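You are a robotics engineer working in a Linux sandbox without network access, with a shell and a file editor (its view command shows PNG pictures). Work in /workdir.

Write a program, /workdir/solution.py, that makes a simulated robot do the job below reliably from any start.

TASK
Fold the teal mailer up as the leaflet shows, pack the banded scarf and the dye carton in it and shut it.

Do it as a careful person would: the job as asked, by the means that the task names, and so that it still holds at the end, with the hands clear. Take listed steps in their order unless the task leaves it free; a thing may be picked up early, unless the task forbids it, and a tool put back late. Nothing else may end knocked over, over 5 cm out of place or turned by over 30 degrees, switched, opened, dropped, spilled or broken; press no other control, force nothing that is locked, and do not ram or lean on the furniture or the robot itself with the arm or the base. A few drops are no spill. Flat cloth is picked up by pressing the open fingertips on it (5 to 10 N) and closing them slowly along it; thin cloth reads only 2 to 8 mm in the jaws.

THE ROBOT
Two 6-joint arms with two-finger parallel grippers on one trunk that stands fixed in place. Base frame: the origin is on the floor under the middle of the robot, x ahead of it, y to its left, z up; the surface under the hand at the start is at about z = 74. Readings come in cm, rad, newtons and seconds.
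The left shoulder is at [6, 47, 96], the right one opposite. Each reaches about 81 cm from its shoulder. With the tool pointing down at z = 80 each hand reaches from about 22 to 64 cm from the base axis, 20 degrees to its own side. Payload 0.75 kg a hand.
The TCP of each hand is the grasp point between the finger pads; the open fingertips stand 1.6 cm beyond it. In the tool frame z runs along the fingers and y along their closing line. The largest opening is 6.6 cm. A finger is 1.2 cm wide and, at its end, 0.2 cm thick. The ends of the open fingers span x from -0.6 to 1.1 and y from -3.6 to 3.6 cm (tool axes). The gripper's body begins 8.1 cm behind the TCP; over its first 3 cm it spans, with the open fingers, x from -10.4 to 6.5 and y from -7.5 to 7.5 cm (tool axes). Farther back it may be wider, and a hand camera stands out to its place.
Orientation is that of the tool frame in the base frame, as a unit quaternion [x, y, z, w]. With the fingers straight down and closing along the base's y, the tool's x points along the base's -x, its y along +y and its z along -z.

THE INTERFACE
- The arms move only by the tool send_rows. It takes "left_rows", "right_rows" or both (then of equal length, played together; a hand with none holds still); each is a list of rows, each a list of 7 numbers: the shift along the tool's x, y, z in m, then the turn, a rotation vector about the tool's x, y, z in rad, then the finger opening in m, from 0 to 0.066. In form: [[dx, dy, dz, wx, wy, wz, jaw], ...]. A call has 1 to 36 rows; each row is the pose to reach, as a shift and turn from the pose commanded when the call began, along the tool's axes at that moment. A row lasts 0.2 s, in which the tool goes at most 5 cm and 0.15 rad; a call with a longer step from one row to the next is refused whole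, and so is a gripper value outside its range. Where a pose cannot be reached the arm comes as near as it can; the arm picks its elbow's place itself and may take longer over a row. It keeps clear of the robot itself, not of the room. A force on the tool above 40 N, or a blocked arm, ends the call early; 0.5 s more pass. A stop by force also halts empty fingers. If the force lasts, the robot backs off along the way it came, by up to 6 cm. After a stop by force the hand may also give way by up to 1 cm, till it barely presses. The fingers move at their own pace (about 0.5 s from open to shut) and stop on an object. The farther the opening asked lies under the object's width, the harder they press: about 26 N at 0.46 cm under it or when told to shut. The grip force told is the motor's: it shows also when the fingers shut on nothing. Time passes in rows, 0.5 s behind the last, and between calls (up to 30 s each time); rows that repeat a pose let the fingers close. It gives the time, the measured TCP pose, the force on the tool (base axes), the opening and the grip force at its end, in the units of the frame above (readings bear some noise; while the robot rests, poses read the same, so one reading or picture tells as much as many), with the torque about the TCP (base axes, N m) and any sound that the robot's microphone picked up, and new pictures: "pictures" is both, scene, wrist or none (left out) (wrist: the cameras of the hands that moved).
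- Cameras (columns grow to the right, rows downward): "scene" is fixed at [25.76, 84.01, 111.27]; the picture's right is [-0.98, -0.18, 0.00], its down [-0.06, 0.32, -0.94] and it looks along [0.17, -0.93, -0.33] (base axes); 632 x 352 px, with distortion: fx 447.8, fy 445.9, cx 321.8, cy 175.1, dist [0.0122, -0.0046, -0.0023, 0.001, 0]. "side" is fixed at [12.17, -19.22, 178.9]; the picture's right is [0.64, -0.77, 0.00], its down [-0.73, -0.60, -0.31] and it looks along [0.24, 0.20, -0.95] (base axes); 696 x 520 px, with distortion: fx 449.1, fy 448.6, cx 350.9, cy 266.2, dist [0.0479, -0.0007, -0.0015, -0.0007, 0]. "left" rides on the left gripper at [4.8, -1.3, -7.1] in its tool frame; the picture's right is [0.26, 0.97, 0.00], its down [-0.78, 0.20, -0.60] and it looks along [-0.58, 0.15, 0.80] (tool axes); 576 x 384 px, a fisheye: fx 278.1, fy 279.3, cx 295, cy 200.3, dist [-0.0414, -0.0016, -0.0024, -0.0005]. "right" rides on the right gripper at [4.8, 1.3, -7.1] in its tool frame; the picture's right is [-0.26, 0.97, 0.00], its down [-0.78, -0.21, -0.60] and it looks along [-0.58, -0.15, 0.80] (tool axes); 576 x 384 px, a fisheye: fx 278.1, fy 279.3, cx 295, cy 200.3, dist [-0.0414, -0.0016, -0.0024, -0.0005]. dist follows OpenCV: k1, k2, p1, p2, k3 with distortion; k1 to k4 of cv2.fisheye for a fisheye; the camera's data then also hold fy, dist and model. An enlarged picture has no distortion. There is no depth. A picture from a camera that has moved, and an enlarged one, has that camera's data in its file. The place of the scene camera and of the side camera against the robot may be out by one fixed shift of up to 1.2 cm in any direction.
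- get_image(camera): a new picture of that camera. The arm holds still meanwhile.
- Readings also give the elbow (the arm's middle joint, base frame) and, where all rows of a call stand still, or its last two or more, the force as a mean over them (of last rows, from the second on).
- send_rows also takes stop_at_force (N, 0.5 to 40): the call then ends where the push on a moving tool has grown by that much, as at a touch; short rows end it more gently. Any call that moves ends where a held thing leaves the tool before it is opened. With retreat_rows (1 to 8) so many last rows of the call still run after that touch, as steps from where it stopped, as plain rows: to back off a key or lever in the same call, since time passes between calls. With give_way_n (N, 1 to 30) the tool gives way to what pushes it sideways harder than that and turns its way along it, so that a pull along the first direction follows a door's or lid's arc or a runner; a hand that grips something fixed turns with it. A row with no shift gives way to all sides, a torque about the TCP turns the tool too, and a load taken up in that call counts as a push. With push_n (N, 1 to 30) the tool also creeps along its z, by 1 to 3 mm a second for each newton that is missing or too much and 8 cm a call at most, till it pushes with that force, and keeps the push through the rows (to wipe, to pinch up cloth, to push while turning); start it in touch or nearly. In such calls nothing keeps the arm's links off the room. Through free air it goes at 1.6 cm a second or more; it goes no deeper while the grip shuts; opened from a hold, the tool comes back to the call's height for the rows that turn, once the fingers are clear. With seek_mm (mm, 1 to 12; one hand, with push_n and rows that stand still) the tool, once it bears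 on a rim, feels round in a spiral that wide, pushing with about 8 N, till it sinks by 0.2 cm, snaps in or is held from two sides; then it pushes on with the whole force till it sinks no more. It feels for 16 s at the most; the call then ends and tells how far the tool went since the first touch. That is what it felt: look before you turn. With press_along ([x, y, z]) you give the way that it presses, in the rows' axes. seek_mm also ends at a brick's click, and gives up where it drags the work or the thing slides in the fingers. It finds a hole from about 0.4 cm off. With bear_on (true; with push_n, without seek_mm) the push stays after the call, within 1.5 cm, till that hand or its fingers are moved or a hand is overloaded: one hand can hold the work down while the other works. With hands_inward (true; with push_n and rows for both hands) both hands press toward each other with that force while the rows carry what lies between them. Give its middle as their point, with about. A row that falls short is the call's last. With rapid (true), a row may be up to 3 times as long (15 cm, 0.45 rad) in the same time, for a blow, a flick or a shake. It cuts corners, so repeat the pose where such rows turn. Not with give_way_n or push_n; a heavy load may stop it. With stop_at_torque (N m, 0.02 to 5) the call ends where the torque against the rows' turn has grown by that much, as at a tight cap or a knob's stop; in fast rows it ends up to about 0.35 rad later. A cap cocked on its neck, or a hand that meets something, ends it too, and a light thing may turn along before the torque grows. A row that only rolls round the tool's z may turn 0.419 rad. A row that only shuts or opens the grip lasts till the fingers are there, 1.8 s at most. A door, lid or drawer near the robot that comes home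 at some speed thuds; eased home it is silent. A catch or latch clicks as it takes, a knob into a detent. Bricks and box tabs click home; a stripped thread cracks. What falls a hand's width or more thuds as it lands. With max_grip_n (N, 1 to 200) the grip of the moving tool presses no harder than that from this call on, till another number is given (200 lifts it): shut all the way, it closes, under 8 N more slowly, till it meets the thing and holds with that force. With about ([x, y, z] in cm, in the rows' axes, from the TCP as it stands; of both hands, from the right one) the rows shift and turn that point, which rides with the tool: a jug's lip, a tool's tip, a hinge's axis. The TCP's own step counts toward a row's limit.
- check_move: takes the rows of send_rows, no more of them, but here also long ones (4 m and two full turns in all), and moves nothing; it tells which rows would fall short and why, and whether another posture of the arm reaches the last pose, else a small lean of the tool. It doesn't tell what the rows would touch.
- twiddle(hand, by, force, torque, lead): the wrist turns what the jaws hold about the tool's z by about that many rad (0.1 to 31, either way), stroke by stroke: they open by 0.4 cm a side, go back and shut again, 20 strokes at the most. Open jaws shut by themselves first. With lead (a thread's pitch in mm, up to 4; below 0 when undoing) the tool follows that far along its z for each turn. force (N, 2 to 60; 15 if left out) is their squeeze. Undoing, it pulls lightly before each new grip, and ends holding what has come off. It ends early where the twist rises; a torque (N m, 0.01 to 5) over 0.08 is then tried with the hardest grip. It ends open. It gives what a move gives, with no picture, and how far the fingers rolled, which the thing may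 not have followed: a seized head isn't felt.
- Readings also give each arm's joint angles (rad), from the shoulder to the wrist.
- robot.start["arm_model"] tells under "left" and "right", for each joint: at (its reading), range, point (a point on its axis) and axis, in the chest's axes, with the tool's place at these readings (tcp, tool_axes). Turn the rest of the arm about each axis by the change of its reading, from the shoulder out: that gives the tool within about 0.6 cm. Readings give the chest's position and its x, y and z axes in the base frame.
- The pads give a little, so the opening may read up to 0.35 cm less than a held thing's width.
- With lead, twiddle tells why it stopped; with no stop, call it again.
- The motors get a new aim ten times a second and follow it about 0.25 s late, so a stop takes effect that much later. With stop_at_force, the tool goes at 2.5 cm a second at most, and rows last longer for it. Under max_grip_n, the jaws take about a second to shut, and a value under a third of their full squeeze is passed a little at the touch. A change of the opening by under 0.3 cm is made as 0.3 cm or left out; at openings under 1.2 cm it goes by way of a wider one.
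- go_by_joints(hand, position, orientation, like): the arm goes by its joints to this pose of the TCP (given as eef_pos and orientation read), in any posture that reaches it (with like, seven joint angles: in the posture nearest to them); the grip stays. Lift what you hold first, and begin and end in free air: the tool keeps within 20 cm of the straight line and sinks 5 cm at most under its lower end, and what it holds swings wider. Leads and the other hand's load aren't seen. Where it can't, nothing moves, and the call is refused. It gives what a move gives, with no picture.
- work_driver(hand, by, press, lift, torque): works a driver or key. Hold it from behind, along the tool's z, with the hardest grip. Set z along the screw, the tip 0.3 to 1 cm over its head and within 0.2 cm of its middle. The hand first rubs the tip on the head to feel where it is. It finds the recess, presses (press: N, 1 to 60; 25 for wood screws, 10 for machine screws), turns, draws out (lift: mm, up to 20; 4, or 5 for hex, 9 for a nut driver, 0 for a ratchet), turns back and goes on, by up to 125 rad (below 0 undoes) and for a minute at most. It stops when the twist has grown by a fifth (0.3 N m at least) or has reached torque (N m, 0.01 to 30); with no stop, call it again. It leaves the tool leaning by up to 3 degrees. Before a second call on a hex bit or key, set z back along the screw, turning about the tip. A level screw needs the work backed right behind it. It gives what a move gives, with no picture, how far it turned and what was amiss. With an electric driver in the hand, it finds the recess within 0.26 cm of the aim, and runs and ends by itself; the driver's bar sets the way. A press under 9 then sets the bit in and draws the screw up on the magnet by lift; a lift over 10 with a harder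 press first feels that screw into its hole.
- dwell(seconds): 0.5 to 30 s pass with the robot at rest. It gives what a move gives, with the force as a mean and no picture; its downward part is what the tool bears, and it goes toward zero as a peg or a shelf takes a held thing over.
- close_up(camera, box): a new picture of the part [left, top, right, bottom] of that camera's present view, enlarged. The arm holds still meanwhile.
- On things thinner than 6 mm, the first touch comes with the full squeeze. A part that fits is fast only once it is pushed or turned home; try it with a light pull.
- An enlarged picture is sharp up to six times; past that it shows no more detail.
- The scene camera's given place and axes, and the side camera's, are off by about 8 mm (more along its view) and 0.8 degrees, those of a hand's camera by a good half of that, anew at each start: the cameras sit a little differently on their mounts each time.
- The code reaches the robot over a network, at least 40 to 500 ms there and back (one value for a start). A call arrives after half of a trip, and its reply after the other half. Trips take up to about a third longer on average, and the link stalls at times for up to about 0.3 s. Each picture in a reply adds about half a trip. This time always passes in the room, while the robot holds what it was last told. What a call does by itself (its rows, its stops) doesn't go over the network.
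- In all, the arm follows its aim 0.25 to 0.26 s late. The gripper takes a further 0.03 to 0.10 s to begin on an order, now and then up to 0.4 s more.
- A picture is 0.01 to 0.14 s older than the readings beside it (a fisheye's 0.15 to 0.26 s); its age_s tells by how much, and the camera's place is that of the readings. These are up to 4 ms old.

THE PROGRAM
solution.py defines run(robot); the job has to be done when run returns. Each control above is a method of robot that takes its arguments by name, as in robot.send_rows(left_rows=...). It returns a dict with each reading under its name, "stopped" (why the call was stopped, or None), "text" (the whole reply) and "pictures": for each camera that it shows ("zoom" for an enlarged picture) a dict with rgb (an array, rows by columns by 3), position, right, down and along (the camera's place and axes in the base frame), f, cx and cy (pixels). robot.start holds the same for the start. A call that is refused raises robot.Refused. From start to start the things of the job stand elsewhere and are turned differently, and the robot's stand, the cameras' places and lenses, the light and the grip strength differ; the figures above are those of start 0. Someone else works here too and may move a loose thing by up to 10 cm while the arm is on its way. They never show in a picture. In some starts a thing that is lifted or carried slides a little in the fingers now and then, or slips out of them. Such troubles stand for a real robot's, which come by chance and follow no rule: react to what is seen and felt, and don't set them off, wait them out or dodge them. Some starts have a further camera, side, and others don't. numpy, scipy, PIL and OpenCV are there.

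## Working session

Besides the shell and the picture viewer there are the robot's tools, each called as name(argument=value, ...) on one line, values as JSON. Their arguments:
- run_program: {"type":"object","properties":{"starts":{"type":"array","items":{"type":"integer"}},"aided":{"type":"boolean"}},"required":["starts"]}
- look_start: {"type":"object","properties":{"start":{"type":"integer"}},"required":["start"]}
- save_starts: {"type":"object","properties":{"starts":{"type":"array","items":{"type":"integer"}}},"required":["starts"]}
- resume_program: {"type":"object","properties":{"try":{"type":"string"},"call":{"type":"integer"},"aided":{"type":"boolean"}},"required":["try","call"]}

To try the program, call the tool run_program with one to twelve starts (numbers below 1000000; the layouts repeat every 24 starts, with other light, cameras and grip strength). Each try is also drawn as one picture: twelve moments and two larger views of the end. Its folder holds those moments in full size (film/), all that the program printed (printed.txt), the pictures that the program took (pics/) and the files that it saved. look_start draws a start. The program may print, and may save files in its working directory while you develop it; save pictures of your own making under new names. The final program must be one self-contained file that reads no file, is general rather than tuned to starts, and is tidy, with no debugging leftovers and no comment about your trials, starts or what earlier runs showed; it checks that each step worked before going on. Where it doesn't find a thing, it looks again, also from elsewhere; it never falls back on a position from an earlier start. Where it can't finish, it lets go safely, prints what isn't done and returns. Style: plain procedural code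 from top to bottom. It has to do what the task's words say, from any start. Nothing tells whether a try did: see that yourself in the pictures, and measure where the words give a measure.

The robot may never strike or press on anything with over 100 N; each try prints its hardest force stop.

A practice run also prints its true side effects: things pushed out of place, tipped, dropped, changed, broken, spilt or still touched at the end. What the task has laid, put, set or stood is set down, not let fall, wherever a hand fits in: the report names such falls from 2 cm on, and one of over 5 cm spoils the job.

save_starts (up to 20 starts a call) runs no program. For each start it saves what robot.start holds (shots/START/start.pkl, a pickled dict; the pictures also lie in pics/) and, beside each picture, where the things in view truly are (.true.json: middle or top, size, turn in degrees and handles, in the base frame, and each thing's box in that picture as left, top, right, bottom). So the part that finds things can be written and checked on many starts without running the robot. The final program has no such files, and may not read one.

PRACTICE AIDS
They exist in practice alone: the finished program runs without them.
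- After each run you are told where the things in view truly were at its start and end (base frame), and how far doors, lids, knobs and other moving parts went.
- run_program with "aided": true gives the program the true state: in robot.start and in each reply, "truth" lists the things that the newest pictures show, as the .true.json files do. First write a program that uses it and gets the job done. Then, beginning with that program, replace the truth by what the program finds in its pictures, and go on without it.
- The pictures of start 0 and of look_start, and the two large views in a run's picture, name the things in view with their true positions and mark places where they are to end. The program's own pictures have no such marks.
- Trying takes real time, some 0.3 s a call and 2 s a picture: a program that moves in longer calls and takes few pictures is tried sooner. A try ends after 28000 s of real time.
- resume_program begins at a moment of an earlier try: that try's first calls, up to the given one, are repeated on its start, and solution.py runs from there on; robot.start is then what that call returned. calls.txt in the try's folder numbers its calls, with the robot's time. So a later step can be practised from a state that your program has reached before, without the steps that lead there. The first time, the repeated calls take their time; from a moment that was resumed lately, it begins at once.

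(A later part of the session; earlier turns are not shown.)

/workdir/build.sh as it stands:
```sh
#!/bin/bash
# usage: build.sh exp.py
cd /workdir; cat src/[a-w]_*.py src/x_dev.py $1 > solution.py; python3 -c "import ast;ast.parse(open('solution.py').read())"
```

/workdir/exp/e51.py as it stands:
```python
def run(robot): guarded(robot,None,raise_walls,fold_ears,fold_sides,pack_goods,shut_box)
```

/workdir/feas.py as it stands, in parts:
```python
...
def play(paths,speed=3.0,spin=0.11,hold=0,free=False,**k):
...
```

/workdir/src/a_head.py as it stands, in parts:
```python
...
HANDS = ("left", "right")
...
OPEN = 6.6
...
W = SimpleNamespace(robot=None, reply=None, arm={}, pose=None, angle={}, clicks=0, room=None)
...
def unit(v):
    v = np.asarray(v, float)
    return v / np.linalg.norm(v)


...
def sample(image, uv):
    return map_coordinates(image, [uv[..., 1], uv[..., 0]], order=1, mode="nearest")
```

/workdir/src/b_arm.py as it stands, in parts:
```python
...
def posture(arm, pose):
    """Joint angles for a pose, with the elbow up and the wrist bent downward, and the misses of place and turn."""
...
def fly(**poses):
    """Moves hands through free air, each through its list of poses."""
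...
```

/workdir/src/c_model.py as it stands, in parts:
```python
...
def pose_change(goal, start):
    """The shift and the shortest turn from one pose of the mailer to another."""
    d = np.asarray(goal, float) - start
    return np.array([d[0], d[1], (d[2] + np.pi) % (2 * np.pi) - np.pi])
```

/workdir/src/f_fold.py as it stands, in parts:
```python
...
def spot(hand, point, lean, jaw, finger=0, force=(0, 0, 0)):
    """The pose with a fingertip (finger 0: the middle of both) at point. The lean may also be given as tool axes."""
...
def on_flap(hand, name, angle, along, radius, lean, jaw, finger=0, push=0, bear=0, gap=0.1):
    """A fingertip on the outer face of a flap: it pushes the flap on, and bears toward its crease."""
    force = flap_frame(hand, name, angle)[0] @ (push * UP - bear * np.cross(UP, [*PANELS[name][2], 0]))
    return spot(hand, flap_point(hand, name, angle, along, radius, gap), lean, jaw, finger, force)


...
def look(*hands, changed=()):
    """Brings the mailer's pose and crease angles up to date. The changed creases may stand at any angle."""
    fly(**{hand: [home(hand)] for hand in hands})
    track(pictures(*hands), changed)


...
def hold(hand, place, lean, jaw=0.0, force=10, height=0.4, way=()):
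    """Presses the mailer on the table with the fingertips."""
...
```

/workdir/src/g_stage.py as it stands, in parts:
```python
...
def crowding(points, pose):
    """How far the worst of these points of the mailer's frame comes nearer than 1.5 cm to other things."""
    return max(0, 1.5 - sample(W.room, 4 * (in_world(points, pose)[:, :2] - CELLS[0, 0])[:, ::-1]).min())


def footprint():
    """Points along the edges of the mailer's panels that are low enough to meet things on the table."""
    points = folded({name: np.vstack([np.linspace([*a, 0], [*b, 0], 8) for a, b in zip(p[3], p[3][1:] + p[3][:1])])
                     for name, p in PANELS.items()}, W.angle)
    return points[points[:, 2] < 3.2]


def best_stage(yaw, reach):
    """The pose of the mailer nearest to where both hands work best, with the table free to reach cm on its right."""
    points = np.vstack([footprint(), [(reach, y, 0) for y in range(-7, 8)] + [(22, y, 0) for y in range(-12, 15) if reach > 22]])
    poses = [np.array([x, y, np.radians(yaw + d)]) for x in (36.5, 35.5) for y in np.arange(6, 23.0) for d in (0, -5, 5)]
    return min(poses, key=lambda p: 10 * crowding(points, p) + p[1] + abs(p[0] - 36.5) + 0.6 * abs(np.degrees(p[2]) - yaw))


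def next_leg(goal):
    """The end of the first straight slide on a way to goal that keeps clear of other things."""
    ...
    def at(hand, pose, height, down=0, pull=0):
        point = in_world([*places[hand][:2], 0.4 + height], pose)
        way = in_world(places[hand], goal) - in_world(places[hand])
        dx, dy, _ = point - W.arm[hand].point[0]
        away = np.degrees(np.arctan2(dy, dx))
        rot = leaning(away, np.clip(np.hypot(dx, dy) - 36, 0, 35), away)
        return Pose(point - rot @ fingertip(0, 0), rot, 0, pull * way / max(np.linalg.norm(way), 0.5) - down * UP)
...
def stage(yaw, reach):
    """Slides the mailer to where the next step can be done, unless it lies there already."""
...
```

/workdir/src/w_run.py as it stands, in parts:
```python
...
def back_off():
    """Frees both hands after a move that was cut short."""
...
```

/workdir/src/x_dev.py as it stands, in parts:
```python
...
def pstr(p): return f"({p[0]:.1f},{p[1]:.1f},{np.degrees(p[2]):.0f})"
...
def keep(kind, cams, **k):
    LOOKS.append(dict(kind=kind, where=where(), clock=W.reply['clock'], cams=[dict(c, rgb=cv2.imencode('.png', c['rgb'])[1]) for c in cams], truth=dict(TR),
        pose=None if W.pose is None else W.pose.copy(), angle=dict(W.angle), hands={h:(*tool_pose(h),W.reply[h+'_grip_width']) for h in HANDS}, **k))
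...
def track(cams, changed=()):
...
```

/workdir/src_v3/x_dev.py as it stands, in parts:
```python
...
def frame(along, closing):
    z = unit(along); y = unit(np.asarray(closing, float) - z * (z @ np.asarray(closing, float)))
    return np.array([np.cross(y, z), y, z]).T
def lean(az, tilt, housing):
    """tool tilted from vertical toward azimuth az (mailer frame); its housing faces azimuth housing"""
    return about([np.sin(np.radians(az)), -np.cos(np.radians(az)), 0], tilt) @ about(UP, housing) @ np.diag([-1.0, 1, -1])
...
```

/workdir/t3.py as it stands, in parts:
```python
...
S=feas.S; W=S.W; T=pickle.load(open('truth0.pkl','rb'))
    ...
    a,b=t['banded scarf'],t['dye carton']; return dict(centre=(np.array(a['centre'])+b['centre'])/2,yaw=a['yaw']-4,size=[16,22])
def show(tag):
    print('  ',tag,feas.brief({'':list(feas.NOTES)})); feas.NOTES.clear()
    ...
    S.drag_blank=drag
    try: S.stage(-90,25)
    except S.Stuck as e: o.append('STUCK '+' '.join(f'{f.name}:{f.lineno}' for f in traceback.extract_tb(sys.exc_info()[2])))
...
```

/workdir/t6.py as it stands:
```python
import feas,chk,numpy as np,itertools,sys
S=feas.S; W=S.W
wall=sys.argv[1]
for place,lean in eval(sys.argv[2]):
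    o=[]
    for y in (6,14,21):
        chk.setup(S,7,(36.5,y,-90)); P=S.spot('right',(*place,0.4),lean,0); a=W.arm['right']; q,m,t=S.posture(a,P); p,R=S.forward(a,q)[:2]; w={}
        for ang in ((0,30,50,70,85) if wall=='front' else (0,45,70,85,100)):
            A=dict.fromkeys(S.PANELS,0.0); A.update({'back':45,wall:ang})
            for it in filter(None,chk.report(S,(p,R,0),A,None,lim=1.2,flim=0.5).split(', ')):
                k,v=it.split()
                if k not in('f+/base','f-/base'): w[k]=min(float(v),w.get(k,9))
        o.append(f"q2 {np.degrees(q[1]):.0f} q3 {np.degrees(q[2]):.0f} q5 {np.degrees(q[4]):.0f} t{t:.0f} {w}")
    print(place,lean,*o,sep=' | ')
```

View /workdir/pics/t.png

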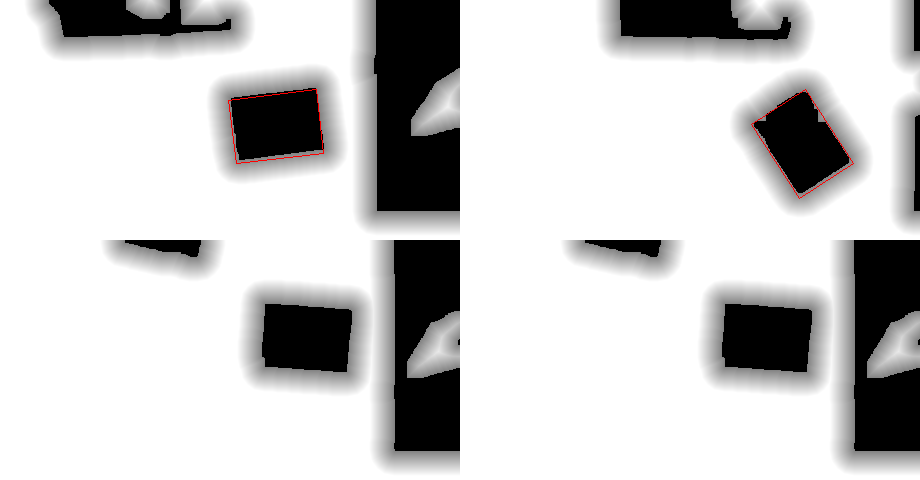

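```bash
cd /workdir; cat > ed.py <<'EOF'
def sub(f,a,b,n=1):
    f=f if '/' in f or f.endswith('.py') else [g for g in __import__('glob').glob('src/'+f+'_*.py')][0]
    s=open(f).read(); assert s.count(a)>=1,(f,a); open(f,'w').write(s.replace(a,b) if n==0 else s.replace(a,b,n))
EOF
python3 - <<'EOF'
from ed import sub
sub('g','''def crowding(points, pose):
    """How far the worst of these points of the mailer's frame comes nearer than 1.5 cm to other things."""
    return max(0, 1.5 - sample(''','''def crowding(points, pose, margin=1.2):
    """How far the worst of these points of the mailer's frame comes nearer than margin to other things."""
    return max(0, margin - sample(''')
sub('g','''def best_stage(yaw, reach):
    """The pose of the mailer nearest to where both hands work best, with the table free to reach cm on its right."""
    points = np.vstack([footprint(), [(reach, y, 0) for y in range(-7, 8)] + [(22, y, 0) for y in range(-12, 15) if reach > 22]])
''','''def best_stage(yaw, points):
    """The pose of the mailer nearest to where both hands work best, with the table free at these points of its frame."""
''')
sub('g','return sum(crowding(points, pose) ** 2 for pose in legs)','return sum(crowding(points, pose, 2.5) ** 2 for pose in legs)')
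sub('g','''    """Slides the mailer to where the next step can be done, unless it lies there already."""
    for _ in range(8):
        goal = best_stage(yaw, reach)
        if (np.abs(pose_change(goal, W.pose)) < (1.2, 1.5, 0.07)).all():
            return
        flat = max(W.angle[hand + " outer"] + W.angle[hand + " inner"] for hand in HANDS) < 12
        (drag_blank if flat else slide_box)(next_leg(goal))
        look(*HANDS)
''','''    """Slides the mailer to where the next step can be done, with the table free to reach cm on its right."""
    for _ in range(8):
        points = np.vstack([footprint(), [(reach, y, 0) for y in range(-7, 8)], [(reach - 3, y, 0) for y in range(-12, 13)]])
        goal = best_stage(yaw, points)
        if ((np.abs(pose_change(goal, W.pose)) < slack).all() and W.pose[1] < 23
                and crowding(points, W.pose) < crowding(points, goal) + 0.9):
            return
        flat = max(W.angle[hand + " outer"] + W.angle[hand + " inner"] for hand in HANDS) < 12
        try:
            (drag_blank if flat else slide_box)(next_leg(goal))
        except Blocked:
            back_off()
        look(*HANDS)
''')
sub('g','def stage(yaw, reach):','def stage(yaw, reach, slack=(1.8, 2.2, 0.11)):')
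sub('w','stage(-90, 25)','stage(-90, 24, (1.0, 1.2, 0.06))')
sub('w','reach=25','reach=24'); sub('w','("right", -90, 25)','("right", -90, 24)')
sub('g','''    play({hand: [at(hand, W.pose, 0), at(hand, W.pose, 0, 6)] for hand in HANDS}, speed=0.4)
    play({hand: [at(hand, pose, 0, 6, 2.5) for pose in np.linspace(W.pose, goal, 5)[1:]] for hand in HANDS}, speed=1, hold=1)
    play({hand: [at(hand, goal, 0), at(hand, goal, 1)] for hand in HANDS}, speed=1)
    play({hand: [at(hand, goal, 10)] for hand in HANDS}, free=True)
''','''    play({hand: [at(hand, W.pose, 0), at(hand, W.pose, 0, 4)] for hand in HANDS}, speed=0.4)
    play({hand: [at(hand, pose, 0, 4, 2.5) for pose in np.linspace(W.pose, goal, 5)[[0, 0, 1, 2, 3, 4]]] for hand in HANDS},
         speed=0.8, hold=2, push_n=9, press_along=unit(sum(-arm.goal[1][2] for arm in W.arm.values())).tolist())
    for arm in W.arm.values():
        arm.lost = True
    play({hand: [at(hand, goal, 0), at(hand, goal, 3)] for hand in HANDS}, speed=1.5)
    play({hand: [at(hand, goal, 12)] for hand in HANDS})
''')
sub('f','''        return spot(hand, (*place, height + z), lean, jaw, force=(0, 0, -down))
    fly(''','''        return spot(hand, (*place, height + z), (lean[0], tilt, lean[2]), jaw, force=(0, 0, -down))
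    for tilt in lean[1] + np.arange(0, 13, 3):
        if posture(W.arm[hand], at(0))[0][1] < np.radians(63):
            break
    fly(''')
sub('f','''    """Presses the mailer on the table with the fingertips."""''','''    """Presses the mailer on the table with the fingertips. Far from its shoulder the hand leans more."""''')
sub('f','''{"back": (8.3, 4.5, (15, 30, 90)), "front": (-8.0, -4.5, (0, 26, 40))}''','''{"back": (8.3, 4.5, (20, 30, 90)), "front": (-8.0, -4.5, (8, 26, 40))}''')
sub('f','''    grip, lean, track, arc = {
        "back": ((60, 37.5, 30), ''','''    place, grip, lean, track, arc = {
        "back": ((-4.5, 0.3), (52, 37, 25), ''')
sub('f','''"front": ((0, 30, 30), ''','''"front": ((-4.3, -0.4), (0, 31, 15), ''')
sub('f','''hold("right", (-6.5, 0), grip)''','''hold("right", place, grip)''')
sub('f','''(*place, 0.42), lean, OPEN, 1) for place in track[1:]]''','''(*point, 0.42), lean, OPEN, 1) for point in track[1:]]''')
sub('f','''    return on_flap(hand, "back", angle, x, 5.4, lean, OPEN, 1, push, bear)''','''    return on_flap(hand, "back", angle, x, np.interp(angle, (50, 120, 158), (5.8, 5.0, 5.6)), lean, OPEN, 1, push, bear)''')
sub('f','''((70, 1, 0), (90, 1, 1), (110, 2, 2), (130, 2, 2), (150, 3, 1))''','''((70, 1, 0), (90, 1, 1), (110, 2, 2), (130, 2, 2), (145, 3, 1), (158, 3, 1))''')
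EOF
python3 t6.py back "[((-4.5,0.3),(52,37,25)),((-4.5,0.3),(52,43,25))]"; python3 feas.py 36.5 6 -90 "le b" "rw b" "le f" "rw f" cf cb; python3 feas.py 36.5 21 -90 "le b" "rw b" "le f" "rw f" cf cb
```

```text
(-4.5, 0.3) | (52, 37, 25) | q2 44 q3 93 q5 17 t0 {'rail/rw': 0.9} | q2 55 q3 68 q5 29 t0 {'rail/rw': 0.9} | q2 67 q3 45 q5 33 t5 {'rail/rw': 0.9}
(-4.5, 0.3) | (52, 43, 25) | q2 44 q3 97 q5 17 t0 {} | q2 54 q3 74 q5 24 t0 {} | q2 67 q3 47 q5 33 t2 {}
rw b | raise_wall:751 :: l rail/table 0.4
time 201
rw b | raise_wall:743 hold:669 :: r cam/rfe 0.9, r f+/base 0.2
rw b | raise_wall:743 hold:670 :: r cam/table 0.7
rw b | raise_wall:751 :: l rail/table 0.4
rw b | raise_wall:753 let_go:682 :: r cam/table 0.7
time 201
```

```bash
cd /workdir; python3 - <<'EOF'
from ed import sub
sub('f','np.arange(0, 13, 3)','np.arange(0, 10, 3)')
sub('x','_next_leg = next_leg','''_map_table = map_table
def map_table(cams):
    keep('survey', cams); _map_table(cams); np.save('room.npy', W.room)
_next_leg = next_leg''')
sub('x',"'goal', pstr(goal)); np.save('room.npy', W.room); return g","'goal', pstr(goal)); return g")
EOF
python3 t3.py 0 3 4 7 11 15 16 20 2>&1 | cut -c1-260; ./build.sh exp/e51.py
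```

```text
Traceback (most recent call last):
  File "/workdir/t3.py", line 19, in <module>
    W.angle.update({k:90 for k in S.PANELS if 'ear' in k or k in('front','back')}); W.angle.update(feas.sides('right',41,0,19)); g1=S.best_stage(-90,12.5)
                                                                                                                                    ~~~~~~~~~~~~^^^^^^^^^^
  File "sol", line 1084, in best_stage
  File "sol", line 1084, in <lambda>
  File "sol", line 1071, in crowding
  File "sol", line 346, in in_world
ValueError: matmul: Input operand 0 does not have enough dimensions (has 0, gufunc core with signature (n?,k),(k,m?)->(n?,m?) requires 1)
```

```bash
cd /workdir; python3 - <<'EOF'
from ed import sub
sub('t3.py','S.best_stage(','bs(',0)
sub('t3.py','def show(tag)','def bs(yaw,reach): return S.best_stage(yaw,np.vstack([S.footprint(),[(reach,y,0) for y in range(-7,8)],[(reach-3,y,0) for y in range(-12,13)]]))\ndef show(tag)')
sub('t3.py','S.stage(-90,25)','S.stage(-90,24,(1,1.2,0.06))')
EOF
python3 t3.py 0 3 4 7 11 15 16 20 2>&1 | cut -c1-260
```

```text
0 (26.8,10.2,-98) c0.0 >(35.5,6.0,-90) c0.0  | (36.5,6.0,-90) (36.5,6.0,-80) (36.5,6.0,-88)    
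3 (36.9,15.1,-122) c0.0 >(33.0,15.0,-109) c0.0 >(33.0,12.0,-102) c0.0 >(33.0,12.0,-98) c0.0 >(33.0,12.0,-95) c0.0 >(33.0,9.0,-95) c0.0 >(31.0,9.0,-95) c0.0 >(33.0,9.0,-95) c0.0 >(31.0,9.0,-95) c0.0 STUCK <module>:18 stage:1155  | (36.5,6.0,-90) (36.5,6.0,-80) 
4 (43.4,15.0,-45) c3.5 >(31.0,21.0,-45) c2.4 >(31.0,24.0,-68) c0.0 >(31.0,24.0,-79) c0.0 >(31.0,24.0,-84) c0.0 >(31.0,24.0,-87) c0.0 >(31.0,24.0,-90) c0.0 >(33.0,24.0,-90) c0.0 >(31.0,24.0,-90) c0.0 STUCK <module>:18 stage:1155  | (36.5,11.0,-90) (36.5,9.0,-80
7 (35.8,9.8,-86) c0.0 >(33.0,9.0,-90) c0.0 >(35.5,8.0,-90) c0.0  | (36.5,6.0,-90) (36.5,6.0,-80) (36.5,6.0,-88)    
11 (32.3,24.7,-84) c0.0 >(35.5,22.0,-90) c0.0  | (36.5,11.0,-90) (36.5,7.0,-80) (36.5,8.0,-88)  b[rtilt3]  
15 (38.7,0.9,-42) c0.0 >(33.0,6.0,-42) c0.0 >(34.2,6.0,-66) c0.0 >(33.0,6.0,-78) c0.0 >(35.5,6.0,-90) c0.0  | (36.5,6.0,-90) (36.5,6.0,-80) (36.5,6.0,-88)    
16 (36.2,19.1,-80) c0.4 >(31.0,24.0,-85) c0.0 >(35.5,22.0,-90) c0.0  | (36.5,11.0,-90) (36.5,8.0,-80) (36.5,8.0,-88)  b[rtilt3]  
20 (34.5,1.5,-65) c0.0 >(33.0,6.0,-77) c0.0 >(35.5,6.0,-90) c0.0  | (36.5,6.0,-90) (36.5,6.0,-80) (36.5,6.0,-88)    
```

```bash
cd /workdir; python3 - <<'EOF'
from ed import sub
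sub('g','''    points, change = footprint(), pose_change(goal, W.pose)
''','''    points, change = footprint(), pose_change(goal, W.pose)
    margin = 2.5 - crowding(points, goal, 2.5)
''')
sub('g','crowding(points, pose, 2.5) ** 2','crowding(points, pose, margin) ** 2')
EOF
python3 t3.py 2>&1 | cut -c1-200
```

```text
0 (26.8,10.2,-98) c0.0 >(35.5,6.0,-90) c0.0  | (36.5,6.0,-90) (36.5,6.0,-80) (36.5,6.0,-88)    
1 (31.9,18.0,-94) c0.0 >(35.5,11.0,-90) c0.0  | (36.5,6.0,-90) (36.5,6.0,-80) (36.5,6.0,-88)    
2 (32.7,5.8,-85) c0.0 >(35.5,6.0,-90) c0.0  | (36.5,6.0,-90) (36.5,6.0,-80) (36.5,6.0,-88)    
3 (36.9,15.1,-122) c0.0 >(35.5,6.0,-95) c0.2  | (36.5,6.0,-90) (36.5,6.0,-80) (36.5,6.0,-88)    
4 (43.4,15.0,-45) c3.5 >(31.0,18.0,-45) c2.4 >(33.8,20.0,-68) c0.0 >(36.5,22.0,-90) c0.3  | (36.5,11.0,-90) (36.5,9.0,-80) (36.5,9.0,-88)  b[rtilt5]  d[rtilt4]
5 (32.6,16.4,-97) c0.0 >(35.5,13.0,-90) c0.0  | (36.5,6.0,-90) (36.5,6.0,-80) (36.5,6.0,-88)    
6 (36.1,17.7,-103) c0.3 >(33.0,15.0,-97) c0.0 >(35.5,12.0,-90) c0.0  | (36.5,6.0,-90) (36.5,6.0,-80) (36.5,6.0,-88)    
7 (35.8,9.8,-86) c0.0 >(35.5,8.0,-90) c0.0  | (36.5,6.0,-90) (36.5,6.0,-80) (36.5,6.0,-88)    
8 (34.2,2.3,-36) c0.0 >(34.9,4.2,-63) c0.0 >(35.5,6.0,-90) c0.0  | (36.5,6.0,-90) (36.5,6.0,-80) (36.5,6.0,-88)    
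9 (28.9,26.4,-91) c0.0 >(35.5,18.0,-90) c0.0  | (36.5,7.0,-90) (36.5,6.0,-80) (36.5,6.0,-88)    
10 (35.9,11.1,-84) c0.1 >(35.5,14.0,-90) c0.0  | (36.5,6.0,-90) (36.5,6.0,-80) (36.5,6.0,-88)    
11 (32.3,24.7,-84) c0.0 >(35.5,22.0,-90) c0.0  | (36.5,11.0,-90) (36.5,7.0,-80) (36.5,8.0,-88)  b[rtilt3]  
12 (30.5,-0.7,-66) c0.2 >(35.5,6.0,-90) c0.0  | (36.5,6.0,-90) (36.5,6.0,-80) (36.5,6.0,-88)    
13 (29.3,1.9,-73) c0.0 >(35.5,6.0,-90) c0.0  | (36.5,6.0,-90) (36.5,6.0,-80) (36.5,6.0,-88)    
14 (30.9,7.3,-74) c0.0 >(35.5,8.0,-90) c0.0  | (36.5,6.0,-90) (36.5,6.0,-80) (36.5,6.0,-88)    
15 (38.7,0.9,-42) c0.0 >(35.0,6.0,-42) c0.0 >(35.2,6.0,-66) c0.0 >(35.5,6.0,-90) c0.0  | (36.5,6.0,-90) (36.5,6.0,-80) (36.5,6.0,-88)    
16 (36.2,19.1,-80) c0.4 >(35.5,22.0,-90) c0.3  | (36.5,11.0,-90) (36.5,8.0,-80) (36.5,8.0,-88)  b[rtilt3]  
17 (39.4,9.3,-62) c2.8 >(31.0,9.0,-62) c2.0 >(35.5,6.0,-90) c0.0  | (36.5,6.0,-90) (36.5,6.0,-80) (36.5,6.0,-88)    
18 (34.1,5.5,-66) c0.0 >(35.5,6.0,-90) c0.0  | (36.5,6.0,-90) (36.5,6.0,-80) (36.5,6.0,-88)    
19 (37.2,11.3,-69) c1.3 >(31.0,9.0,-80) c0.6 >(35.5,9.0,-90) c0.0  | (36.5,6.0,-90) (36.5,6.0,-80) (36.5,6.0,-88)    
20 (34.5,1.5,-65) c0.0 >(35.5,6.0,-90) c0.0  | (36.5,6.0,-90) (36.5,6.0,-80) (36.5,6.0,-88)    
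21 (29.4,6.1,-63) c0.0 >(35.5,6.0,-90) c0.0  | (36.5,6.0,-90) (36.5,6.0,-80) (36.5,6.0,-88)    
22 (37.0,20.3,-53) c0.0 >(35.0,15.0,-71) c0.0 >(35.5,12.0,-90) c0.0  | (36.5,6.0,-90) (36.5,6.0,-80) (36.5,6.0,-88)    
23 (37.4,9.9,-23) c0.0 >(36.5,9.9,-56) c0.0 >(35.0,9.0,-73) c0.0 >(35.5,10.0,-90) c0.0  | (36.5,6.0,-90) (36.5,6.0,-80) (36.5,6.0,-88)    
```

```bash
cd /workdir; ./build.sh exp/e51.py
```

```text
(no output)
```

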